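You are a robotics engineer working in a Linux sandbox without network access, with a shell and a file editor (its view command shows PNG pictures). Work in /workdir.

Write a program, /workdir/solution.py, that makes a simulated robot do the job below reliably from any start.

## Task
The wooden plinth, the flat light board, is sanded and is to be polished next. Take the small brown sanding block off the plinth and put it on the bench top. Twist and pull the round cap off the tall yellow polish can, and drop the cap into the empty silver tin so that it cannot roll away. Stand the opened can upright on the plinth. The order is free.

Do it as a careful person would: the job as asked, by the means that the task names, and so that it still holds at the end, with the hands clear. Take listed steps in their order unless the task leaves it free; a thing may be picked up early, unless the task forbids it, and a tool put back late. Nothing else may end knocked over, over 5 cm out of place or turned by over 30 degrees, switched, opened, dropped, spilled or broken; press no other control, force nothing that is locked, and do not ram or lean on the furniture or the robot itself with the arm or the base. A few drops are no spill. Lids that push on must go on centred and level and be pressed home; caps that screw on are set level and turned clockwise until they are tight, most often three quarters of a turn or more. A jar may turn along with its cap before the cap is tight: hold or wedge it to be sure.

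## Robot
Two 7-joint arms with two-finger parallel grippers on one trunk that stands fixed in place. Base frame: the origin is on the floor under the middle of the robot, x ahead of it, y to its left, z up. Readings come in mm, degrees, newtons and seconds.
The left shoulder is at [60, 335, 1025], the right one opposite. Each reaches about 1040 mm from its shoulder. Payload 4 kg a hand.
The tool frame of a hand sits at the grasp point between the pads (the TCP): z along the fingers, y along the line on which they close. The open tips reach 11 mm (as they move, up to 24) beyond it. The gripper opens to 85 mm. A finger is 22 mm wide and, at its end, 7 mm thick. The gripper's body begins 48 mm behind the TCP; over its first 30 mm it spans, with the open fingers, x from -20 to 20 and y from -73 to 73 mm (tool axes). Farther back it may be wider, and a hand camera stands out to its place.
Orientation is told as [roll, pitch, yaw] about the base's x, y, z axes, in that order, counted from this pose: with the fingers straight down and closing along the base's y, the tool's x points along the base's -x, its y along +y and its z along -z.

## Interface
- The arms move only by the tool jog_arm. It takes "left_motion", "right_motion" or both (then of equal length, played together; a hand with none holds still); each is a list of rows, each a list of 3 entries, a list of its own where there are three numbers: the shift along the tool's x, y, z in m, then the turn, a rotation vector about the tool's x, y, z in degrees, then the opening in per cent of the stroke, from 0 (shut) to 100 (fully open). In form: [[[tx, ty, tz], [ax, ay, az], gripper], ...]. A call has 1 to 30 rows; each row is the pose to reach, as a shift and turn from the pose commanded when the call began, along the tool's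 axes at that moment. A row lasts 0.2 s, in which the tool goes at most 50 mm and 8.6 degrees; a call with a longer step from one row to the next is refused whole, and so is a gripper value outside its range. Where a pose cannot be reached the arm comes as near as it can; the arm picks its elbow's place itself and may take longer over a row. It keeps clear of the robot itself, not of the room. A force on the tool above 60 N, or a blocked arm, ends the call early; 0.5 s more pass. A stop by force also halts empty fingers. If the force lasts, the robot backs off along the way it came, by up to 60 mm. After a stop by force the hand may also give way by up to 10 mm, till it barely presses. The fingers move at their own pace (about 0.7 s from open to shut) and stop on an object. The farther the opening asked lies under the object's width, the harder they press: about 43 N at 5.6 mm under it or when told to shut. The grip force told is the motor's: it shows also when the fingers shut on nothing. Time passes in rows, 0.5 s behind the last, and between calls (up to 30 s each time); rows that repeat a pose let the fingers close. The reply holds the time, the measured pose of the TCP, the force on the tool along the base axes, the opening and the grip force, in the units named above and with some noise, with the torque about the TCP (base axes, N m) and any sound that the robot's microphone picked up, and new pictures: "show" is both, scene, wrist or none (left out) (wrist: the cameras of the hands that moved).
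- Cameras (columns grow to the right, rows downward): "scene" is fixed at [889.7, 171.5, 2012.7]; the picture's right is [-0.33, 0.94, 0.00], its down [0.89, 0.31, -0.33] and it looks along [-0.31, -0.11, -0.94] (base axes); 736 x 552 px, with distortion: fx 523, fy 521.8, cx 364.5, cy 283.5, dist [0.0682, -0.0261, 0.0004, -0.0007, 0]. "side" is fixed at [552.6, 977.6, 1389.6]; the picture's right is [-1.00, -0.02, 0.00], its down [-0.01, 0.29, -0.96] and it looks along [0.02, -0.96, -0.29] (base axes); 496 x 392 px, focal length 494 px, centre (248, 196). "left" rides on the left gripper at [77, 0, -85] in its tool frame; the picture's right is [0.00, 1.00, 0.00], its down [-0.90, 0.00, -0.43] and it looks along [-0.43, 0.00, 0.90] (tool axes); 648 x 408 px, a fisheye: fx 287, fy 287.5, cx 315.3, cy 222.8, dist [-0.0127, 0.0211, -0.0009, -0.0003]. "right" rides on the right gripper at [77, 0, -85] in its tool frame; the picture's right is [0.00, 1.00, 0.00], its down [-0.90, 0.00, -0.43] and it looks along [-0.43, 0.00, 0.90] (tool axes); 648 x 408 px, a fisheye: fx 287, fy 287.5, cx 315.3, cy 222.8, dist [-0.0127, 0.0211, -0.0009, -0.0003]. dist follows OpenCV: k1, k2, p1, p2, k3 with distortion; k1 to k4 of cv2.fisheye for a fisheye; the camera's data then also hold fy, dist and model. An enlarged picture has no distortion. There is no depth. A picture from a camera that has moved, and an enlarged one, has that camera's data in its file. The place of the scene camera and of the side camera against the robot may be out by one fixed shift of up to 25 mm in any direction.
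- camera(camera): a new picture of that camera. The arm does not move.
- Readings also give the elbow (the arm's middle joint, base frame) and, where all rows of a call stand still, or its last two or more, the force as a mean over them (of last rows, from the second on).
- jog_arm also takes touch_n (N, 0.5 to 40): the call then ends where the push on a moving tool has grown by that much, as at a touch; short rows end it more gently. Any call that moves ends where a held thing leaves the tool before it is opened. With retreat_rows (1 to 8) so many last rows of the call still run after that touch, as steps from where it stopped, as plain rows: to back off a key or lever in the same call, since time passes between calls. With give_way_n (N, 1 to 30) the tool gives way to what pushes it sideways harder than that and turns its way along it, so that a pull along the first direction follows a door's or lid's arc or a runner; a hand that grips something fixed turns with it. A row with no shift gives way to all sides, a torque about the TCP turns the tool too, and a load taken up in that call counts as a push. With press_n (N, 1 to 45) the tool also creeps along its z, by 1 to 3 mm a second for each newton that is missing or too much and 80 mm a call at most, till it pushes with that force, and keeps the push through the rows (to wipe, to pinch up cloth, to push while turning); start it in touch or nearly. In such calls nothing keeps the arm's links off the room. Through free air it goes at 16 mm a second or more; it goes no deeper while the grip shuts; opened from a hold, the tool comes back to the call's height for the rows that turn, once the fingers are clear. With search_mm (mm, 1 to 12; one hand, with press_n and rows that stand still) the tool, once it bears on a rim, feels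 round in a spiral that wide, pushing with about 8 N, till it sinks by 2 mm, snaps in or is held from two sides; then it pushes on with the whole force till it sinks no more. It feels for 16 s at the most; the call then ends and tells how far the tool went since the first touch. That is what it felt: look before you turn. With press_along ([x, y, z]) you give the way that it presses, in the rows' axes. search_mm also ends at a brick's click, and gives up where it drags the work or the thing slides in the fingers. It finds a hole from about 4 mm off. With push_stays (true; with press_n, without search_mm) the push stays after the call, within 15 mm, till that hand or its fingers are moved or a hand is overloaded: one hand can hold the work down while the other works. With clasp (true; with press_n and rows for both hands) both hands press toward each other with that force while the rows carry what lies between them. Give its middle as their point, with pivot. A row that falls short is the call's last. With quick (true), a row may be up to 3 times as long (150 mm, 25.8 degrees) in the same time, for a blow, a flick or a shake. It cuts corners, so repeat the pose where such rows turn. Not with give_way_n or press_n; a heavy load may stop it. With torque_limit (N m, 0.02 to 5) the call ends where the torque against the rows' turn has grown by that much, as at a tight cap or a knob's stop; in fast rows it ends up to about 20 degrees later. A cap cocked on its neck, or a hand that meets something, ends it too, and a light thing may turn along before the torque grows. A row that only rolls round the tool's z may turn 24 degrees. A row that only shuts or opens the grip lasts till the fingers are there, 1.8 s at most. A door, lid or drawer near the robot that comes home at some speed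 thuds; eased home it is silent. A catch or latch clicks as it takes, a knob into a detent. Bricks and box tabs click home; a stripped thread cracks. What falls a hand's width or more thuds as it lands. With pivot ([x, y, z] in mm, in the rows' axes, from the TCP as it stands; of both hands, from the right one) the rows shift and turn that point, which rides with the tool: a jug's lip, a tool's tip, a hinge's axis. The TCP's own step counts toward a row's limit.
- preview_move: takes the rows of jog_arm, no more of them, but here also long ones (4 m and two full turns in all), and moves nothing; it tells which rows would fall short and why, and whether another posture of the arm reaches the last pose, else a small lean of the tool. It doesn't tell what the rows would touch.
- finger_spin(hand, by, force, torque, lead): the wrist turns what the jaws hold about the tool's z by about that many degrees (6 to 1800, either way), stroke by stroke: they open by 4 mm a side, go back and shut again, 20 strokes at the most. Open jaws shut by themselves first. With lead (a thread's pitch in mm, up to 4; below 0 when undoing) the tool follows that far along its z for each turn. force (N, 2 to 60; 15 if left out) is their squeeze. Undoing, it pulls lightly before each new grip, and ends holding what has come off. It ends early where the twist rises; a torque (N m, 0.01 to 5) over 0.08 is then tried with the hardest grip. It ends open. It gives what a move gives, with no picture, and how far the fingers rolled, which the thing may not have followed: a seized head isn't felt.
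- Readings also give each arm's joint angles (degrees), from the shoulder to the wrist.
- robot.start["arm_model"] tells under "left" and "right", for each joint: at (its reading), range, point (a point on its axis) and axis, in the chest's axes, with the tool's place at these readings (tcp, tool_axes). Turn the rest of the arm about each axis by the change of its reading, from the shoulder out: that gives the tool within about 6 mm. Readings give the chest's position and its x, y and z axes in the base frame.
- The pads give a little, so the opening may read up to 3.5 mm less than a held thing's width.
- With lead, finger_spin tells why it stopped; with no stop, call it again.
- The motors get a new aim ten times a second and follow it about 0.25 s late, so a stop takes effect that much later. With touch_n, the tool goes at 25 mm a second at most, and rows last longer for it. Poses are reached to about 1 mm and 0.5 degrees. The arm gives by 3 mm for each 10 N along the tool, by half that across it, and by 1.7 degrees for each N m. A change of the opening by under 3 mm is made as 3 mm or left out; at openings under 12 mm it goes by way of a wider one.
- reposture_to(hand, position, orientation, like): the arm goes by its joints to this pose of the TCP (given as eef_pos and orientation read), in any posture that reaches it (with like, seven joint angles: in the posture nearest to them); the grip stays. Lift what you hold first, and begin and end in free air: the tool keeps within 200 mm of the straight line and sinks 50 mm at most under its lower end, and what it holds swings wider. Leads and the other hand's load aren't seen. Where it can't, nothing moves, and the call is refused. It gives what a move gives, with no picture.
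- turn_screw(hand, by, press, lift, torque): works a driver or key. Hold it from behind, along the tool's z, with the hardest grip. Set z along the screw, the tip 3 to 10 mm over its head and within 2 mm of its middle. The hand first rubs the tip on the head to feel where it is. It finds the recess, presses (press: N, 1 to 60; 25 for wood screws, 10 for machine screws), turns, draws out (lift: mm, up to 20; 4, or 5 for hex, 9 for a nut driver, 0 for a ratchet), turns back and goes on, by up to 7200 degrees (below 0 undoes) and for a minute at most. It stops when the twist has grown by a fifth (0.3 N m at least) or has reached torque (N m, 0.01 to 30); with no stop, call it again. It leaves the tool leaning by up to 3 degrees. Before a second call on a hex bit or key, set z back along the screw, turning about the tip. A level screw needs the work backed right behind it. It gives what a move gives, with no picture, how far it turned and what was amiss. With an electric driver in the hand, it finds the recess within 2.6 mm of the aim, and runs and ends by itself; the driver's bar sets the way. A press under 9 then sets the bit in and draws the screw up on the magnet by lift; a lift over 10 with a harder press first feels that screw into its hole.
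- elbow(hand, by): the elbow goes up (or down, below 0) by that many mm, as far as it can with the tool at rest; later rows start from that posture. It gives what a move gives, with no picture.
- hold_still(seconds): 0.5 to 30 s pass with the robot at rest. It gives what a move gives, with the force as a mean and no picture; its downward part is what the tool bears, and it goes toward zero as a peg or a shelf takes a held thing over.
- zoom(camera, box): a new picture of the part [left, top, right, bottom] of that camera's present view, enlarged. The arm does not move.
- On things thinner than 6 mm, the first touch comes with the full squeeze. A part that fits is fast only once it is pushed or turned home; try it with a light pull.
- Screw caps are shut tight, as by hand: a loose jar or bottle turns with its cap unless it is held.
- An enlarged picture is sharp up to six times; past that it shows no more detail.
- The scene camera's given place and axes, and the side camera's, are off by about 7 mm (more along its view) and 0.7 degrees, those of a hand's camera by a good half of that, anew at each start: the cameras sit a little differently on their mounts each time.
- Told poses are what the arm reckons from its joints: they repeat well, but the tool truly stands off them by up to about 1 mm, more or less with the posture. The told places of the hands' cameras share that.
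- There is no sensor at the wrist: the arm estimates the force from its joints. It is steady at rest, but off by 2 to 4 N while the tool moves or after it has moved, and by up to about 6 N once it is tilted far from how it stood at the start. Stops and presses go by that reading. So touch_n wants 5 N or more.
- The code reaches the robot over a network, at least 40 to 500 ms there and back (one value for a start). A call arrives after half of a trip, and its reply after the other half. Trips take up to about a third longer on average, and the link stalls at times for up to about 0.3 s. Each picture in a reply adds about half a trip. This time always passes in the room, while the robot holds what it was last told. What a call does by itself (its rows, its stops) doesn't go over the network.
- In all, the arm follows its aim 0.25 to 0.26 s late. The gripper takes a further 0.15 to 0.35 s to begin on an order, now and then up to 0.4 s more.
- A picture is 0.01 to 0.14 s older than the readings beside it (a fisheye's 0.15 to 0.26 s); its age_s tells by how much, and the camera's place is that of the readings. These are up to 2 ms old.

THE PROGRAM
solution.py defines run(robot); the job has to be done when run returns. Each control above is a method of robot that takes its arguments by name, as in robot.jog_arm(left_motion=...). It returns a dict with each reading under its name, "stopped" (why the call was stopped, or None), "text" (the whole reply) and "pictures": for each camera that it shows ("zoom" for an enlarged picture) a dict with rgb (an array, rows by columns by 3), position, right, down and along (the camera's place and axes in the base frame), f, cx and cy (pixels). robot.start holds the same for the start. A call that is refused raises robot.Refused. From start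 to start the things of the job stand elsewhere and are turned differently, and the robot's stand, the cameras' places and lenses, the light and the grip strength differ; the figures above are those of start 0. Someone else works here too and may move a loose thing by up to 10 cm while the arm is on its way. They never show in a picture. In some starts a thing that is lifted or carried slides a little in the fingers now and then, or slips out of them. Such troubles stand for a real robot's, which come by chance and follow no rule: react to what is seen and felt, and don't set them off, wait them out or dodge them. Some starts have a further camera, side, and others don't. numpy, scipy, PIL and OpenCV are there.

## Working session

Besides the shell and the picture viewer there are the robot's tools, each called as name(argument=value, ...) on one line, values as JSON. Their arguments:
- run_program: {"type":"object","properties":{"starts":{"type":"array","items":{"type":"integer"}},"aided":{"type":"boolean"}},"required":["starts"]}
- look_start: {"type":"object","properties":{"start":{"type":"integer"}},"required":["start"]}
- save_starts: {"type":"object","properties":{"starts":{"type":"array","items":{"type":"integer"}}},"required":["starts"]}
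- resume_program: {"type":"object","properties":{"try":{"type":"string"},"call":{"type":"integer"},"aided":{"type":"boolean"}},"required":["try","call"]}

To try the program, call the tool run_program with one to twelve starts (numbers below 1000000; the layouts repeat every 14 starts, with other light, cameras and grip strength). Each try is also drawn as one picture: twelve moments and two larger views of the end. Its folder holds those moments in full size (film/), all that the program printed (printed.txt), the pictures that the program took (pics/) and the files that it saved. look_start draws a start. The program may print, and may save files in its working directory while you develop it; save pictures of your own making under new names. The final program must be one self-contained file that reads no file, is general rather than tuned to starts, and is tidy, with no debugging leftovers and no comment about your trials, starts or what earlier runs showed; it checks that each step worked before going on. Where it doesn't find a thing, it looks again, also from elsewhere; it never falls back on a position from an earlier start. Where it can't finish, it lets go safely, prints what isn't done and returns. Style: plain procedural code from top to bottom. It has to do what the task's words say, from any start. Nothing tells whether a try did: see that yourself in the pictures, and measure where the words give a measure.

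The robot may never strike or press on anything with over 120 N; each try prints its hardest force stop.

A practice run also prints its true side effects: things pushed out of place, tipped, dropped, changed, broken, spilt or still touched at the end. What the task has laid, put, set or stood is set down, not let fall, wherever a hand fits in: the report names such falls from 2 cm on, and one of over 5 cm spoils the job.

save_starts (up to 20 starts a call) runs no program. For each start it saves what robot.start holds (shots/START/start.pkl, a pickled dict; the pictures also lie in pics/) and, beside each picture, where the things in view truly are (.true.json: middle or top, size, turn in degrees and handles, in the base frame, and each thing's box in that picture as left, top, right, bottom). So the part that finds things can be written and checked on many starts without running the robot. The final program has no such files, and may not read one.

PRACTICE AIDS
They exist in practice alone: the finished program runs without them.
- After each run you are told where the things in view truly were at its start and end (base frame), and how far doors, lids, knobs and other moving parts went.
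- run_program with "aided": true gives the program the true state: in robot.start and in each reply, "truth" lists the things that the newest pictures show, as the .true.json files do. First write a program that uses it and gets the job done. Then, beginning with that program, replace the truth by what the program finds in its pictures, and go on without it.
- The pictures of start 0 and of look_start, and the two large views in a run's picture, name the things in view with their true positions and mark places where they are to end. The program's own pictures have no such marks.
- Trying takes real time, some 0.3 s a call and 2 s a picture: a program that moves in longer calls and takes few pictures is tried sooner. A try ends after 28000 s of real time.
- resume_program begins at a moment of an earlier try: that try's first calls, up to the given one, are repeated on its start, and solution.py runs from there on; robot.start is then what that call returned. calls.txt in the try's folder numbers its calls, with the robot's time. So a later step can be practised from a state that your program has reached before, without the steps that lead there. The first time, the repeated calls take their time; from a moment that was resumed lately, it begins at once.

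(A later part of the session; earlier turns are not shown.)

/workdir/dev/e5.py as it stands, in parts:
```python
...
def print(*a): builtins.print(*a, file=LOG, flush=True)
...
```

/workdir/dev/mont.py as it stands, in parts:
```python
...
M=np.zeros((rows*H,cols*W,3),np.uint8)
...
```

```bash
cd /workdir; ls; ls dev runs; for f in base cam mot aid e5; do echo "### $f"; cat dev/$f.py; done
```

```text
dev
pics
runs
shots
solution.py
start0
view
dev:
aid.py
base.py
cam.py
e1.py
e2.py
e3.py
e4.py
e5.py
mont.py
mot.py
slides.py
t_fk.py
t_grid.py
t_ik.py
t_tq.py

runs:
002_start0
003_start0
004_start0
004_start1
004_start2
005_start0
005_start14
005_start17
005_start19
005_start28
005_start3
005_start31
005_start33
005_start42
005_start47
005_start5
005_start56
006_start0
006_start1
006_start10
006_start11
006_start2
006_start3
006_start4
006_start5
006_start6
006_start7
006_start8
006_start9
### base
import numpy as np, cv2
from scipy.spatial.transform import Rotation as Rot

R_DOWN = np.diag([-1.0, 1.0, -1.0])
UP = np.array([0.0, 0.0, 1.0])

def rotvec(v):
    return cv2.Rodrigues(np.asarray(v, float).reshape(3, 1))[0]

def logrot(R):
    return Rot.from_matrix(R).as_rotvec()

def axes_of(rpy):
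    return Rot.from_euler('xyz', rpy, degrees=True).as_matrix() @ R_DOWN

def rpy_of(R):
    return [float(a) for a in Rot.from_matrix(R @ R_DOWN).as_euler('xyz', degrees=True)]

def aim(az, dip, flip=False):
    """tool axes: fingers point along azimuth az, dip degrees under the horizontal, camera on top"""
    a, d = np.radians(az), np.radians(dip)
    z = np.array([np.cos(a) * np.cos(d), np.sin(a) * np.cos(d), -np.sin(d)])
    x = np.array([np.cos(a) * np.sin(d), np.sin(a) * np.sin(d), np.cos(d)])
    if flip: x = -x
    return np.column_stack([x, np.cross(z, x), z])

def arm_of(start, hand):
    m = start['arm_model'][hand]
    C = np.array(start['chest axes'], float).T; c = np.array(start['chest position'], float)
    ax = np.array(m['axis']) @ C.T
    return dict(at=np.radians(m['at']), lim=np.radians(m['range']), pt=np.array(m['point']) @ C.T + c,
                ax=ax / np.linalg.norm(ax, axis=1)[:, None], tcp=C @ np.array(m['tcp']) + c, R=C @ np.array(m['tool_axes']).T)

def fk(arm, q):
    R, t = np.eye(3), np.zeros(3); P, A = [], []
    for i in range(7):
        P.append(R @ arm['pt'][i] + t); A.append(R @ arm['ax'][i])
        Q = rotvec(arm['ax'][i] * (q[i] - arm['at'][i]))
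        t = t + R @ (arm['pt'][i] - Q @ arm['pt'][i]); R = R @ Q
    return R @ arm['tcp'] + t, R @ arm['R'], np.array(P), np.array(A)

def ik(arm, p, R, q0, rest=None, iters=60):
    q = np.array(q0, float); lo, hi = arm['lim'][:, 0] + 0.03, arm['lim'][:, 1] - 0.03
    for it in range(iters):
        t, Q, P, A = fk(arm, q)
        e = np.r_[(p - t) / 300, logrot(R @ Q.T)]
        J = np.vstack([np.cross(A, t - P).T / 300, A.T])
        Ji = J.T @ np.linalg.inv(J @ J.T + 1e-3 * np.eye(6))
        dq = Ji @ e
        if rest is not None and it < iters - 15: dq += 0.2 * (np.eye(7) - Ji @ J) @ (rest - q)
        dq *= min(1, 0.4 / (np.abs(dq).max() + 1e-9))
        q = np.clip(q + dq, lo, hi)
    return q, np.linalg.norm(e)
### cam

def project(cam, pts):
    """pixels of points in the base frame"""
    d = (np.asarray(pts, float) - cam['position']) @ np.array([cam['right'], cam['down'], cam['along']]).T
    k = cam.get('dist')
    if cam.get('model') == 'fisheye':
        r = np.hypot(d[..., 0], d[..., 1]) + 1e-9
        t = np.arctan2(r, d[..., 2]); t2 = t * t
        s = t * (1 + t2 * (k[0] + t2 * (k[1] + t2 * (k[2] + t2 * k[3])))) / r
        x, y = d[..., 0] * s, d[..., 1] * s
    else:
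        z = np.maximum(d[..., 2], 1.0)
        x, y = d[..., 0] / z, d[..., 1] / z
        if k is not None:
            r2 = np.minimum(x * x + y * y, 1.5)
            s = 1 + r2 * (k[0] + r2 * (k[1] + r2 * k[4]))
            x, y = x * s + 2 * k[2] * x * y + k[3] * (r2 + 2 * x * x), y * s + k[2] * (r2 + 2 * y * y) + 2 * k[3] * x * y
    return np.stack([cam['cx'] + cam['f'] * x, cam['cy'] + cam.get('fy', cam['f']) * y], -1)
### mot

import pickle
S = {}
def note(r):
    S['now'] = r
    return r
def pose(hand):
    r = S['now']
    return np.array(r[hand + '_eef_pos'], float), axes_of(r[hand + '_orientation'])
def rows_to(hand, targets, grip, step=35.0, turn=7.0):
    p0, R0 = pose(hand); rows = []; p, R = p0, R0
    for q, Q in targets:
        w = logrot(R.T @ Q)
        n = int(max(1, np.ceil(np.linalg.norm(q - p) / step), np.ceil(np.degrees(np.linalg.norm(w)) / turn)))
        for k in range(1, n + 1):
            rows.append([(R0.T @ (p + (q - p) * k / n - p0) / 1000).tolist(), np.degrees(logrot(R0.T @ R @ rotvec(w * k / n))).tolist(), float(grip)])
        p, R = q, Q
    return rows
def move(robot, hand, p, R, grip, step=35.0, turn=7.0, **kw):
    while True:
        rows = rows_to(hand, [(np.array(p, float), R)], grip, step, turn)
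        r = note(robot.jog_arm(**{hand + '_motion': rows[:30]}, **kw))
        if len(rows) <= 30 or r['stopped']: break
    say(hand, 'move', p)
    return r
def say(hand, what, p=None):
    r = S['now']
    print(what, hand, None if p is None else np.round(p, 1), '->', r[hand + '_eef_pos'], r[hand + '_orientation'], 'F', r[hand + '_force'], 'T', r[hand + '_torque'], 'w', r[hand + '_gripper_width'], r[hand + '_gripper_force'], 'q', r[hand + '_joint angles'], 't', r['clock'], r['stopped'])
def repost(robot, hand, p, R, like=None):
    arm = arm_of(robot.start, hand)
    if like is None:
        s = -1 if hand == 'left' else 1
        az = np.arctan2(p[1] - arm['pt'][1][1], p[0] - 60)
        rest = np.array([s * az, 0.4, 0, 1.4, 0, 0.5, 0])
        q, e = ik(arm, np.array(p, float), R, rest, rest); like = np.degrees(q).tolist()
        print('ik', np.round(like), e)
    r = note(robot.reposture_to(hand=hand, position=[float(v) for v in p], orientation=rpy_of(R), like=like))
    say(hand, 'reposture', p)
    return r
def keep(name, r):
    pickle.dump(r, open(name + '.pkl', 'wb'))
### aid

BENCH = 880.0
W = {}
def see(r):
    ch = []
    for t in r.get('truth', []):
        n = {'furniture polish can': 'can', 'lid': 'cap', 'quench tin': 'tin', 'wooden plinth': 'plinth', 'small sanding block': 'block', 'water jug': 'jug', 'vice jaw': 'vice'}.get(t['name'])
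        if n:
            if n in W and (np.linalg.norm(np.array(t['centre']) - W[n]['centre']) > 1.5 or t.get('tilt') != W[n].get('tilt')): ch.append((n, t['centre'], t.get('yaw'), t.get('tilt')))
            if n not in W: print('  NEW', n, t)
            W[n] = t
    if ch: print('      CH', ch)
    return r
N = [0]
def look(robot, hand=None):
    for c in ['scene'] + ([hand] if hand else []):
        r = see(robot.camera(camera=c)); N[0] += 1
        keep('look%03d_%s' % (N[0], c), dict(r, W=dict(W), now={k: v for k, v in S['now'].items() if k != 'pictures'}))
def say(hand, what, p=None):
    r = S['now']
    extra = [l for l in r['text'].split('\n') if not l.startswith(('left_', 'right_', 'chest', 'clock', 'left joints', 'right joints'))]
    print('%5.1f' % r['clock'], what, hand, r[hand + '_eef_pos'], 'err', None if p is None else round(np.linalg.norm(np.array(p) - r[hand + '_eef_pos']), 1), 'F', r[hand + '_force'], 'w', r[hand + '_gripper_width'], 'q', np.round(r[hand + '_joint angles']).astype(int).tolist(), r['stopped'] or '', extra or '')
SH = {'left': np.array([60, 335, 1025.]), 'right': np.array([60, -335, 1025.])}
BALLS = np.array([[0, s * 47, z, 12] for s in (-1, 1) for z in (-15, 3)] + [[0, s * 55, z, 19] for s in (-1, 1) for z in (-45, -70)] + [[0, 0, -72, 24], [0, 0, -115, 39], [0, 0, -155, 40], [0, 0, -205, 42], [0, 0, -255, 46], [0, 0, -310, 50], [-40, 0, -97, 24], [82, 0, -96, 18], [55, 25, -150, 25], [55, -25, -150, 25]], float)
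def reach(hand, p, R):
    return np.linalg.norm(p - 309.5 * R[:, 2] - SH[hand])
def balls(hand, p, R):
    return np.c_[p + BALLS[:, :3] @ R.T, BALLS[:, 3]]
def room(b, skip=()):
    out = [(b[:, 2] - b[:, 3] - BENCH).min() + 10]
    obs = []
    for n, rad, top in (('can', 29, 1096), ('tin', 50, 995), ('jug', 90, 1090), ('vice', 100, 1010)):
        if n in W and n not in skip: obs.append((W[n]['centre'][0], W[n]['centre'][1], rad, top))
    for n, L, rad in (('plinth', 65, 70), ('block', 24, 38)):
        if n not in skip:
            a = np.radians(W[n]['yaw']); c = W[n]['centre']
            for s in (-1, 0, 1): obs.append((c[0] + s * L * np.cos(a), c[1] + s * L * np.sin(a), rad, W[n]['foot_top_z'][1] - 10))
    for x, y, rad, top in obs:
        out.append((np.hypot(np.maximum(np.hypot(b[:, 0] - x, b[:, 1] - y) - rad, 0), np.maximum(b[:, 2] - top, 0)) - b[:, 3]).min())
    return min(out)
def flat(R):
    v = np.array([R[0, 2], R[1, 2], 0]); return v / np.linalg.norm(v)
def bearing(hand, p): return np.degrees(np.arctan2(p[1] - SH[hand][1], p[0] - SH[hand][0]))
def side_grasp(p, dips=(15,), skip=('can',)):
    best = (-1e9, None)
    for dip in dips:
        for d in range(-60, 61, 5):
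            R = aim(bearing('left', p) + d, dip)
            if reach('left', p, R) > 712: continue
            c = min(room(balls('left', p - k * flat(R), R), skip) for k in (0, 50, 100))
            best = max(best, (min(c, 30) - 0.15 * abs(d), R, c), key=lambda t: t[0])
    return best
PARK = {'left': (np.array([400, 400, 1300.]), aim(-10, 55)), 'right': (np.array([400, -400, 1300.]), aim(10, 55))}
def park(robot, hand):
    p, R = pose(hand)
    move(robot, hand, [p[0], p[1], max(p[2], 1200)], R, 100)
    move(robot, hand, *PARK[hand], 100)
def lower(robot, hand, z):
    p, R = pose(hand)
    move(robot, hand, [p[0], p[1], z], R, 0, step=4, touch_n=7)

### e5
import builtins
LOG = open('log.txt', 'w')
def print(*a): builtins.print(*a, file=LOG, flush=True)
def creep(robot, hand, name, offset, R, way, dists):
    k = 0; n = 0
    while k < len(dists) and n < 25:
        n += 1
        c = np.array(W[name]['centre']); p = np.array([c[0], c[1], offset])
        see(move(robot, hand, p - dists[k] * way, R, S.get('grip', 100), show='scene'))
        if np.linalg.norm(c - W[name]['centre']) > 3:
            print('MOVED', name, 'at', dists[k], c, W[name]['centre'], 'tcp dist', np.linalg.norm(pose(hand)[0] - c)); k = min(k, 3)
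            move(robot, hand, p - 110 * way, R, S.get('grip', 100)); see(robot.camera(camera='scene'))
        else: k += 1
    return p
def carry(robot, hand, q, R, n=3):
    p0, R0 = pose(hand); w = logrot(R0.T @ R)
    for k in range(1, n + 1):
        see(move(robot, hand, p0 + (q - p0) * k / n, R0 @ rotvec(w * k / n), 0, step=20, show='scene'))
        if S['now'][hand + '_gripper_width'] < 45:
            print('LOST'); robot.hold_still(seconds=3); look(robot, hand); raise SystemError
def job(robot):
    see(note(robot.start))
    for h in PARK:
        repost(robot, h, *PARK[h])
    look(robot, 'left'); look(robot, 'right')
    b = np.array(W['block']['centre']); hand = 'left'
    az = (W['block']['yaw'] + 90) % 180 - 90
    p = np.array([b[0], b[1], 929.])
    dip = max(d for d in range(25, 55, 5) if reach(hand, p + [40, 0, 40], aim(az, d)) < 705 or d == 25)
    R = aim(az, dip); print('block', hand, dip)
    move(robot, hand, p - 150 * R[:, 2] + [0, 0, 130], R, 100); look(robot, hand)
    p = creep(robot, hand, 'block', 929., R, R[:, 2], [200, 150, 120, 100, 80, 60, 40, 20, 0])
    move(robot, hand, p, R, 0); look(robot, hand)
    carry(robot, hand, p + [0, 0, 20], R, 1)
    q = np.array([W['plinth']['centre'][0] + 30, W['plinth']['centre'][1] + 150, 949.])
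    carry(robot, hand, q, R); look(robot, hand)
    lower(robot, hand, 895)
    p, R = pose(hand)
    move(robot, hand, p, R, 100); move(robot, hand, p - 100 * R[:, 2], R, 100); look(robot, hand)
    move(robot, hand, p - 250 * R[:, 2], R, 100)
    park(robot, hand); look(robot, hand)
    c = np.array(W['can']['centre']); p = np.array([c[0], c[1], 948.])
    sc, RL, clear = side_grasp(p); print('can plan', clear)
    if clear < 5: print('NO ROOM'); return
    move(robot, 'left', p - 150 * flat(RL) + [0, 0, 240], RL, 100); look(robot, 'left')
    p = creep(robot, 'left', 'can', 948., RL, flat(RL), [150, 120, 100, 75, 50, 25, 0])
    move(robot, 'left', p, RL, 0); look(robot, 'left')
    if np.hypot(p[0] - 60, p[1] + 335) > 640:
        best = None
        for x in range(630, 700, 15):
            for y in range(-330, 100, 15):
                q = np.array([x, y, 948.]); t = np.array(W['tin']['centre'])
                sc, R2, clear = side_grasp(q)
                way = min(np.linalg.norm((p + (q - p) * s - t)[:2]) for s in np.linspace(0, 1, 10))
                if clear > 15 and way > 110 and np.linalg.norm((q - t)[:2]) > 130 and (best is None or np.hypot(x - 60, y + 335) < best[0]): best = (np.hypot(x - 60, y + 335), q, R2)
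        print('spot', best and best[:2])
        if best:
            carry(robot, 'left', p + [0, 0, 40], RL, 1); carry(robot, 'left', best[1] + [0, 0, 40], best[2]); lower(robot, 'left', 938)
            p, RL = pose('left'); look(robot, 'left')
    c = np.array(W['cap']['centre'])
    pr = np.array([c[0], c[1], 1072.]); az = bearing('right', pr); dip = 50
    R = aim(az - 20, dip)
    move(robot, 'right', pr - 130 * R[:, 2] + [0, 0, 40], R, 100); look(robot, 'right')
    move(robot, 'right', pr - 70 * R[:, 2], R, 100); look(robot, 'right')
    move(robot, 'right', pr, R, 100, step=15); move(robot, 'right', pr, R, 0); look(robot, 'right')
    see(move(robot, 'right', pr, aim(az + 15, dip), 0, turn=2, show='scene'))
    for i in range(12):
        L, Q = pose('left'); P, U = pose('right')
        lrows = [[(Q.T @ [0, 0, -0.0005 * k * (i < 4)]).tolist(), [0, 0, 0], 0] for k in (1, 2, 3, 4)]
        rrows = [[(U.T @ [0, 0, 0.001 * k]).tolist(), (U.T @ [0, 0, 0.5 * k]).tolist(), 0] for k in (1, 2, 3, 4)]
        r = note(robot.jog_arm(left_motion=lrows, right_motion=rrows)); say('right', 'pull'); say('left', '    ')
        if 'pop' in r['text']: break
    else: return
    move(robot, 'left', p + [0, 0, 4], RL, 0)
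    R = pose('right')[1]
    carry(robot, 'right', pr + [0, 0, 60], R, 1); look(robot, 'right'); look(robot, 'left')
    t = np.array(W['tin']['centre']); q = np.array([t[0], t[1], 1012.])
    d2 = max(d for d in range(15, dip + 1, 5) if reach('right', q + [0, 0, 100], aim(bearing('right', q), d)) < 705 or d == 15)
    R = aim(bearing('right', q), d2)
    carry(robot, 'right', q + [0, 0, 120] - 70 * flat(R), R); look(robot, 'right')
    S['grip'] = 0
    q = creep(robot, 'right', 'tin', 1012., R, -UP, [100, 80, 60, 40, 20, 0]); look(robot, 'right')
    move(robot, 'right', q, R, 82)
    move(robot, 'right', q + [0, 0, 80], R, 82); look(robot, 'right')
    park(robot, 'right'); look(robot, 'right')
    carry(robot, 'left', p + [0, 0, 45], RL, 1); look(robot, 'left')
    g = np.array(W['plinth']['centre']); q = np.array([g[0], g[1], 973.])
    sc, R, clear = side_grasp(q, skip=('can', 'plinth')); print('plinth plan', clear)
    carry(robot, 'left', q + [0, 0, 20], R, 4); look(robot, 'left')
    lower(robot, 'left', 963); look(robot, 'left')
    p, R = pose('left')
    move(robot, 'left', p, R, 100); move(robot, 'left', p - 100 * flat(R), R, 100, step=15); look(robot, 'left')
    park(robot, 'left'); look(robot, 'left')
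def run(robot):
    try: job(robot)
    except SystemError:
        for h in PARK:
            p, R = pose(h); move(robot, h, p - 60 * R[:, 2], R, 100); look(robot, h); park(robot, h); look(robot, h)
```

```bash
cd /workdir; ls view pics | head -50; ls runs/006_start3; cat runs/006_start3/log.txt | cut -c1-220 | head -90; cat shots/0/pics/000_scene.true.json | head -c 2500
```

```text
pics:

view:
a.png
g.png
g2.png
m0.png
m1.png
m2.png
m3.png
m4.png
calls.txt
film
film.png
log.txt
look001_scene.pkl
look002_left.pkl
look003_scene.pkl
look004_right.pkl
look005_scene.pkl
look006_left.pkl
look007_scene.pkl
look008_left.pkl
look009_scene.pkl
look010_left.pkl
look011_scene.pkl
look012_left.pkl
look013_scene.pkl
look014_left.pkl
look015_scene.pkl
look016_left.pkl
look017_scene.pkl
look018_left.pkl
look019_scene.pkl
look020_right.pkl
look021_scene.pkl
look022_right.pkl
look023_scene.pkl
look024_right.pkl
look025_scene.pkl
look026_right.pkl
look027_scene.pkl
look028_left.pkl
look029_scene.pkl
look030_right.pkl
look031_scene.pkl
look032_right.pkl
look033_scene.pkl
look034_right.pkl
look035_scene.pkl
look036_right.pkl
look037_scene.pkl
look038_left.pkl
look039_scene.pkl
look040_left.pkl
look041_scene.pkl
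look042_left.pkl
look043_scene.pkl
look044_left.pkl
look045_scene.pkl
look046_left.pkl
pics
printed.txt
solution.py
  NEW block {'name': 'small sanding block', 'centre': [820.0, -52.0, 920.0], 'size': [110.0, 62.0, 30.0], 'yaw': 180.0, 'tilt': 0, 'foot_top_z': [905.0, 935.0]}
  NEW can {'name': 'furniture polish can', 'centre': [613.0, -252.0, 977.0], 'size': [57.0, 57.0, 195.0], 'yaw': 75.0, 'tilt': 0, 'foot_top_z': [880.0, 1075.0]}
  NEW cap {'name': 'lid', 'centre': [613.0, -252.0, 1070.0], 'size': [57.0, 57.0, 52.0], 'yaw': 75.0, 'tilt': 0, 'foot_top_z': [1044.0, 1096.0]}
  NEW tin {'name': 'quench tin', 'centre': [711.0, -404.0, 937.0], 'size': [100.0, 100.0, 115.0], 'yaw': 51.0, 'tilt': 0, 'foot_top_z': [880.0, 995.0]}
  NEW plinth {'name': 'wooden plinth', 'centre': [820.0, -52.0, 892.0], 'size': [260.0, 130.0, 25.0], 'yaw': 180.0, 'tilt': 0, 'foot_top_z': [880.0, 905.0]}
ik [ -4. -15.  17.  82. -13.  82.  30.] 9.650545436074908e-16
  6.4 reposture left [399.8, 399.9, 1300.1] err 0.2 F [2.4, 2.7, 1.0] w 85.1 q [-3, -15, 17, 82, -13, 82, 29]  
ik [ -5. -15.  16.  82. -14.  82.  30.] 1.6595503180006814e-15
 12.9 reposture right [399.9, -399.7, 1299.6] err 0.5 F [-2.1, 1.3, 1.8] w 85.1 q [-4, -15, 17, 82, -14, 82, 30]  
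  NEW vice {'name': 'vice jaw', 'centre': [533.0, 420.0, 950.0], 'moves': 'slides', 'axis': [-1.0, 0.0, 0.0], 'now': -0.0, 'shut_open': [0.0, 80.0]}
block left 40
 18.8 move left [705.3, -52.4, 1156.4] err 1.1 F [2.0, 1.7, 1.7] w 85.1 q [34, 37, -19, 56, 54, 60, -63]  
 21.2 move left [667.1, -51.0, 1057.4] err 1.1 F [2.5, 1.1, 2.0] w 85.1 q [38, 35, -13, 76, 63, 48, -83]  
 22.5 move left [705.4, -53.3, 1025.6] err 1.3 F [2.1, 3.2, 0.3] w 85.1 q [37, 41, -12, 72, 63, 45, -82]  
 23.8 move left [727.7, -51.3, 1005.5] err 1.0 F [3.1, 1.1, 0.8] w 85.1 q [36, 44, -11, 70, 64, 42, -81]  
 25.0 move left [743.5, -52.9, 995.3] err 2.2 F [1.9, 1.4, 0.9] w 85.1 q [35, 46, -11, 68, 64, 42, -82]  
 26.2 move left [758.8, -51.8, 978.9] err 1.5 F [2.7, 2.8, 0.4] w 85.1 q [34, 49, -12, 66, 66, 42, -81]  
 27.3 move left [774.3, -52.0, 967.7] err 0.3 F [2.1, 1.8, 0.9] w 85.1 q [33, 51, -12, 63, 65, 41, -79]  
 28.6 move left [788.8, -51.8, 954.1] err 0.9 F [3.4, 1.9, 0.6] w 85.1 q [33, 54, -12, 60, 65, 41, -79]  
 29.8 move left [805.5, -52.3, 942.0] err 0.9 F [3.3, 1.4, 1.2] w 85.1 q [32, 56, -12, 57, 65, 40, -77]  
 30.9 move left [819.7, -52.3, 932.0] err 3.0 F [1.8, 0.8, 0.8] w 85.1 q [31, 58, -12, 54, 64, 40, -76]  
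 32.5 move left [819.6, -51.1, 927.0] err 2.2 F [3.2, 1.6, 2.3] w 62.2 q [31, 59, -13, 54, 64, 40, -75]  
 34.7 move left [819.9, -52.2, 948.0] err 1.0 F [1.8, 0.7, -0.3] w 62.2 q [31, 58, -13, 53, 63, 41, -74]  
      CH [('block', [821.0, -52.0, 941.0], 180.0, 1)]
 36.2 move left [829.8, -1.8, 948.1] err 0.4 F [1.6, 1.8, 0.6] w 62.2 q [27, 54, -11, 60, 64, 35, -74]  
      CH [('block', [831.0, -2.0, 941.0], 180.0, 1)]
 37.7 move left [839.8, 47.3, 948.8] err 0.7 F [2.9, 1.0, 2.0] w 62.2 q [22, 53, -13, 64, 65, 32, -73]  
      CH [('block', [841.0, 48.0, 942.0], 180.0, 1)]
 39.3 move left [849.9, 97.3, 949.6] err 0.9 F [1.7, 1.2, 0.0] w 62.2 q [17, 51, -12, 67, 65, 28, -71]  
      CH [('block', [851.0, 97.0, 943.0], -180.0, 1)]
 44.0 move left [850.4, 97.8, 903.0] err 8.0 F [2.8, 2.3, 3.4] w 62.2 q [20, 54, -5, 70, 71, 22, -82] stopped in row 14 (left hand): the force on the tool changed by as much as was asked; the commanded pose now lies on t
 45.6 move left [850.2, 98.5, 903.0] err 0.7 F [2.5, 0.7, 2.2] w 84.7 q [20, 54, -5, 70, 71, 22, -82]  
 47.1 move left [773.6, 97.9, 967.7] err 0.7 F [2.4, 1.0, 0.5] w 84.7 q [24, 40, -3, 85, 72, 22, -87]  
      CH [('block', [851.0, 99.0, 895.0], -180.0, 0)]
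 49.9 move left [658.8, 96.5, 1063.5] err 1.2 F [2.9, 1.8, 1.5] w 84.7 q [26, 22, -9, 97, 65, 32, -82]  
 51.5 move left [659.1, 97.0, 1200.0] err 0.6 F [3.2, 1.4, 1.0] w 84.7 q [20, 17, -18, 78, 44, 49, -54]  
 55.4 move left [400.8, 398.8, 1298.0] err 2.5 F [0.5, 0.7, 2.5] w 84.7 q [-4, -15, 16, 82, -13, 82, 29]  
can plan 40.46841432338181
 63.6 move left [507.6, -141.8, 1189.7] err 3.2 F [4.0, 3.2, 0.8] w 84.7 q [61, 12, 18, 111, 15, -17, -17]  
 67.5 move left [509.2, -146.0, 948.4] err 3.3 F [3.5, 3.6, 1.0] w 84.7 q [59, 44, 18, 125, 5, -63, -14]  
 68.7 move left [531.2, -163.5, 947.7] err 1.3 F [2.4, 3.9, 1.7] w 84.7 q [59, 45, 18, 120, 5, -59, -14]  
 69.8 move left [544.5, -179.6, 947.8] err 0.4 F [3.2, 4.7, 2.1] w 84.7 q [59, 46, 18, 116, 4, -55, -14]  
 70.9 move left [561.4, -197.6, 948.1] err 0.3 F [1.3, 4.4, 0.7] w 84.7 q [59, 47, 18, 111, 5, -53, -16]  
 72.0 move left [579.3, -215.4, 948.4] err 0.7 F [2.9, 3.3, 1.7] w 84.7 q [58, 48, 18, 106, 6, -48, -17]  
 73.2 move left [595.5, -233.4, 947.5] err 0.7 F [2.5, 5.7, 1.4] w 84.7 q [57, 50, 17, 101, 6, -46, -17]  
 74.5 move left [613.2, -252.7, 948.3] err 0.8 F [1.9, 5.8, 1.8] w 84.7 q [57, 52, 17, 95, 5, -42, -17]  
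 76.1 move left [612.3, -251.6, 948.2] err 0.8 F [4.0, 3.5, 1.6] w 56.2 q [56, 52, 17, 95, 7, -42, -18]  
 79.2 move right [531.0, -234.6, 1211.8] err 0.8 F [-1.8, -0.3, 2.9] w 85.1 q [-4, 0, -29, 89, 26, 60, -44]  
 81.5 move right [568.4, -243.3, 1125.7] err 0.6 F [-1.3, 0.5, 1.8] w 85.1 q [-3, 6, -27, 100, 35, 46, -53]  
 84.1 move right [613.8, -251.9, 1071.0] err 1.3 F [-1.5, 0.6, 2.8] w 85.1 q [-4, 14, -27, 101, 44, 39, -60]  
 85.7 move right [612.7, -252.0, 1072.5] err 0.6 F [0.3, 1.0, 2.5] w 57.0 q [-3, 14, -26, 101, 45, 39, -61]  
 91.0 move right [613.4, -252.1, 1072.9] err 1.0 F [-0.4, 0.8, 0.1] w 57.0 q [-44, 20, -58, 102, 13, 28, 7]  
 92.8 pull right [613.5, -252.4, 1073.6] err None F [0.4, 0.4, -5.0] w 57.0 q [-46, 22, -60, 101, 12, 30, 11]  
 92.8      left [612.6, -252.1, 949.0] err None F [2.5, 4.2, 3.9] w 56.2 q [57, 52, 17, 95, 6, -42, -18]  
 94.3 pull right [613.8, -252.1, 1077.1] err None F [-0.5, 0.0, -9.0] w 57.0 q [-47, 22, -62, 100, 12, 31, 14]  
 94.3      left [613.4, -252.7, 952.4] err None F [2.8, 4.2, 9.6] w 56.2 q [57, 52, 17, 95, 6, -42, -18]  
 95.9 pull right [613.3, -252.5, 1085.0] err None F [0.4, -0.1, 0.7] w 57.0 q [-49, 24, -64, 98, 11, 34, 16]  ['heard: pop']
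 95.9      left [613.2, -252.0, 947.2] err None F [2.8, 5.4, 8.3] w 56.2 q [56, 52, 17, 95, 7, -42, -18]  ['heard: pop']
 96.9 move left [612.6, -252.0, 947.4] err 4.6 F [3.4, 3.4, 4.4] w 56.2 q [57, 52, 17, 95, 5, -42, -17]  
 98.2 move right [612.9, -251.2, 1132.5] err 0.9 F [1.7, 0.7, 1.0] w 57.0 q [-51, 22, -68, 91, 10, 42, 16]  
      CH [('cap', [613.0, -251.0, 1129.0], 116.0, 1)]
101.5 move right [623.4, -300.8, 1132.2] err 1.5 F [0.2, 0.8, 0.9] w 57.0 q [-51, 18, -61, 92, 11, 40, 8]  
  NEW jug {'name': 'water jug', 'centre': [678.0, -712.0, 985.0], 'size': [175.0, 119.0, 210.0], 'yaw': -150.0, 'tilt': 0, 'foot_top_z': [880.0, 1090.0], 'handles': [[608.0, -753.0, 1014.0]]}
      CH [('cap', [623.0, -301.0, 1129.0], 104.0, 0)]
103.0 move right [631.1, -348.1, 1131.7] err 0.9 F [-1.1, 1.2, 2.4] w 57.0 q [-47, 16, -53, 92, 14, 39, -2]  
      CH [('cap', [631.0, -348.0, 1129.0], 92.0, 1)]
104.6 move right [642.0, -396.3, 1133.0] err 1.2 F [-0.5, 1.7, 0.5] w 57.0 q [-40, 15, -43, 91, 21, 39, -16]  
      CH [('cap', [642.0, -397.0, 1130.0], 80.0, 0)]
107.0 move right [711.3, -403.8, 1111.1] err 1.0 F [-1.1, 1.2, 1.4] w 57.0 q [-32, 26, -40, 81, 30, 41, -21]  
      CH [('cap', [711.0, -404.0, 1108.0], 80.0, 1)]
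108.1 move right [710.3, -404.1, 1091.6] err 0.8 F [-1.8, 0.2, 2.2] w 57.0 q [-32, 26, -38, 84, 31, 38, -22]  
      CH [('cap', [710.0, -404.0, 1089.0], 80.0, 0)]
109.2 move right [711.3, -403.6, 1072.6] err 0.8 F [-1.5, 1.2, 4.3] w 57.0 q [-30, 26, -36, 86, 32, 34, -24]  
      CH [('cap', [711.0, -404.0, 1070.0], 80.0, 0)]
110.4 move right [710.5, -403.7, 1052.3] err 0.7 F [0.0, 0.3, 1.1] w 57.0 q [-29, 27, -34, 88, 34, 32, -26]  
      CH [('cap', [711.0, -404.0, 1049.0], 80.0, 1)]
111.5 move right [710.6, -404.2, 1031.2] err 0.9 F [0.1, 0.8, 2.1] w 57.0 q [-28, 28, -33, 91, 35, 28, -27]  
      CH [('cap', [711.0, -405.0, 1028.0], 81.0, 1)]
112.7 move right [711.8, -404.0, 1013.0] err 1.3 F [-0.7, 1.2, 1.7] w 57.0 q [-27, 29, -30, 93, 37, 24, -30]  
      CH [('cap', [712.0, -404.0, 1010.0], 80.0, 1)]
115.2 move right [710.5, -404.1, 1011.8] err 0.5 F [-1.0, 1.4, 1.4] w 70.3 q [-27, 29, -30, 93, 37, 25, -29]  ['heard: thud']
116.5 move right [710.4, -404.7, 1092.5] err 1.0 F [-0.1, 0.1, 1.1] w 70.3 q [-32, 26, -38, 84, 32, 38, -23]  
      CH [('cap', [713.0, -401.0, 910.0], 82.0, 0)]
119.1 move right [711.1, -403.9, 1199.1] err 1.4 F [-2.5, 0.5, 1.6] w 85.1 q [-31, 24, -41, 66, 26, 56, -16]  
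121.9 move right [399.5, -400.2, 1299.6] err 0.7 F [0.6, -0.6, 1.1] w 85.1 q [-73, -15, -24, 81, -36, 92, 51]  
124.1 move left [612.4, -252.2, 991.8] err 1.4 F [3.3, 2.7, -1.1] w 56.2 q [57, 47, 17, 95, 9, -36, -19]  
      CH [('can', [613.0, -253.0, 1022.0], 75.0, 1)]
plinth plan 65.46841432338181
126.9 move left [664.3, -201.9, 992.3] err 0.3 F [3.3, 2.6, -2.0] w 56.2 q [52, 47, 18, 94, 10, -36, -20]  
      CH [('can', [665.0, -202.0, 1023.0], 81.0, 1)]
{"time_s": 0.0, "things": [{"name": "small sanding block", "centre": [820.0, 110.0, 920.0], "size": [110.0, 62.0, 30.0], "yaw": -180.0, "tilt": 0, "foot_top_z": [905.0, 935.0], "box": [323, 385, 372, 449]}, {"name": "side bench top", "top": [838.0, -370.0, 880.0], "size": [1248.0, 608.0], "yaw": -90.0}, {"name": "furniture polish can", "centre": [568.0, -172.0, 977.0], "size": [57.0, 57.0, 195.0], "yaw": 99.0, "tilt": 0, "foot_top_z": [880.0, 1075.0], "box": [246, 238, 283, 280]}, {"name": "lid", "centre": [568.0, -172.0, 1070.0], "size": [57.0, 57.0, 52.0], "yaw": 99.0, "tilt": 0, "foot_top_z": [1044.0, 1096.0], "box": [236, 217, 270, 253]}, {"name": "quench tin", "centre": [850.0, -258.0, 937.0], "size": [100.0, 100.0, 115.0], "yaw": 132.0, "tilt": 0, "foot_top_z": [880.0, 995.0], "box": [134, 338, 205, 397]}, {"name": "wooden plinth", "centre": [820.0, 110.0, 892.0], "size": [260.0, 130.0, 25.0], "yaw": -180.0, "tilt": 0, "foot_top_z": [880.0, 905.0], "box": [294, 347, 398, 494]}, {"name": "vice screw bar", "centre": [458.0, 370.0, 926.0], "handles": [[456.0, 370.0, 926.0]], "moves": "turns", "axis": [-1.0, 0.0, 0.0], "pivot": [474.0, 370.0, 926.0], "now": -0.0, "shut_open": [0.0, 200.0], "box": [482, 280, 559, 308]}, {"name": "vice jaw", "centre": [533.0, 370.0, 950.0], "moves": "slides", "axis": [-1.0, 0.0, 0.0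], "now": -0.0, "shut_open": [0.0, 80.0], "box": [484, 293, 560, 386]}]}
```

View /workdir/start0/pics/000_scene.png

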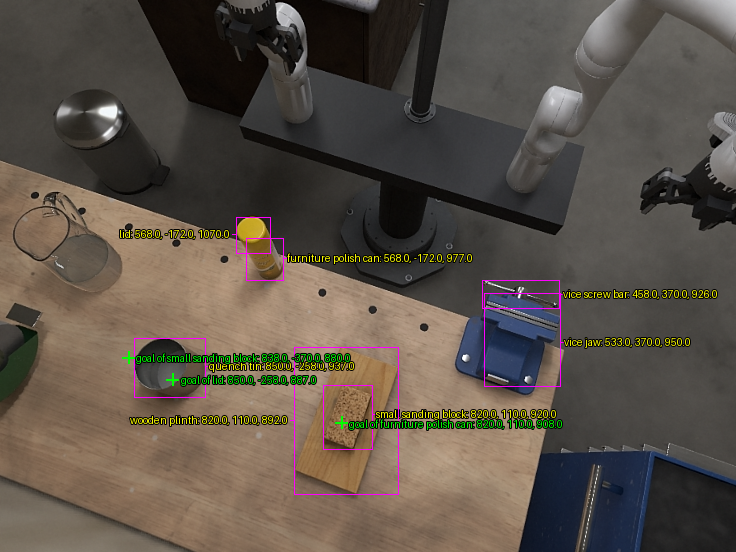

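```bash
cd /workdir; cat dev/mont.py; cat > dev/sheet.py <<'E'
import sys, pickle, numpy as np, cv2, glob
out, cols, scale = sys.argv[1], int(sys.argv[2]), float(sys.argv[3])
ims=[]
for f in sys.argv[4:]:
    r=pickle.load(open(f,'rb'))
    for n,c in r['pictures'].items():
        im=np.ascontiguousarray(c['rgb'][...,::-1]).copy()
        im=cv2.resize(im,(int(648*scale),int(648*scale*im.shape[0]/im.shape[1])),interpolation=cv2.INTER_AREA)
        cv2.putText(im,f.split('/')[-2][4:]+' '+f.split('/')[-1][4:-4],(3,14),0,0.45,(0,255,255),1)
        ims.append(im)
h=max(i.shape[0] for i in ims); w=ims[0].shape[1]
rows=-(-len(ims)//cols); M=np.zeros((rows*h,cols*w,3),np.uint8)
for k,i in enumerate(ims): M[k//cols*h:k//cols*h+i.shape[0],k%cols*w:k%cols*w+w]=i
cv2.imwrite(out,M)
E
python3 dev/sheet.py view/a.png 4 0.72 $(ls runs/006_start3/look*_{left,right}.pkl | sort | head -24)
python3 - <<'E'
import pickle
r=pickle.load(open('/workdir/runs/006_start3/look002_left.pkl','rb'))
print({k:(v if k!='rgb' else v.shape) for k,v in r['pictures']['left'].items()})
print(r['text'])
E
```

```text
import sys, cv2, numpy as np
out=sys.argv[1]; cols=int(sys.argv[2]); fs=sys.argv[3:]
ims=[cv2.imread(f) for f in fs]
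H=max(i.shape[0] for i in ims); W=max(i.shape[1] for i in ims)
rows=(len(ims)+cols-1)//cols
M=np.zeros((rows*H,cols*W,3),np.uint8)
for k,(i,f) in enumerate(zip(ims,fs)):
    cv2.putText(i,'/'.join(f.split('/')[-3::2]),(5,15),0,.5,(0,255,255))
    M[k//cols*H:k//cols*H+i.shape[0],k%cols*W:k%cols*W+i.shape[1]]=i
if M.shape[1]>1600: M=cv2.resize(M,None,fx=1600/M.shape[1],fy=1600/M.shape[1],interpolation=cv2.INTER_AREA)
cv2.imwrite(out,M)
{'position': array([ 414.1,  396.9, 1414.2]), 'right': array([-0.1734, -0.9849, -0.0018]), 'down': array([-0.9712,  0.1713, -0.1653]), 'along': array([ 0.1631, -0.0269, -0.9862]), 'f': 287.0, 'cx': 315.3, 'cy': 222.8, 'fy': 287.5, 'dist': array([-0.0127,  0.0211, -0.0009, -0.0003]), 'model': 'fisheye', 'age_s': 0.236, 'rgb': (408, 648, 3)}
taken
```

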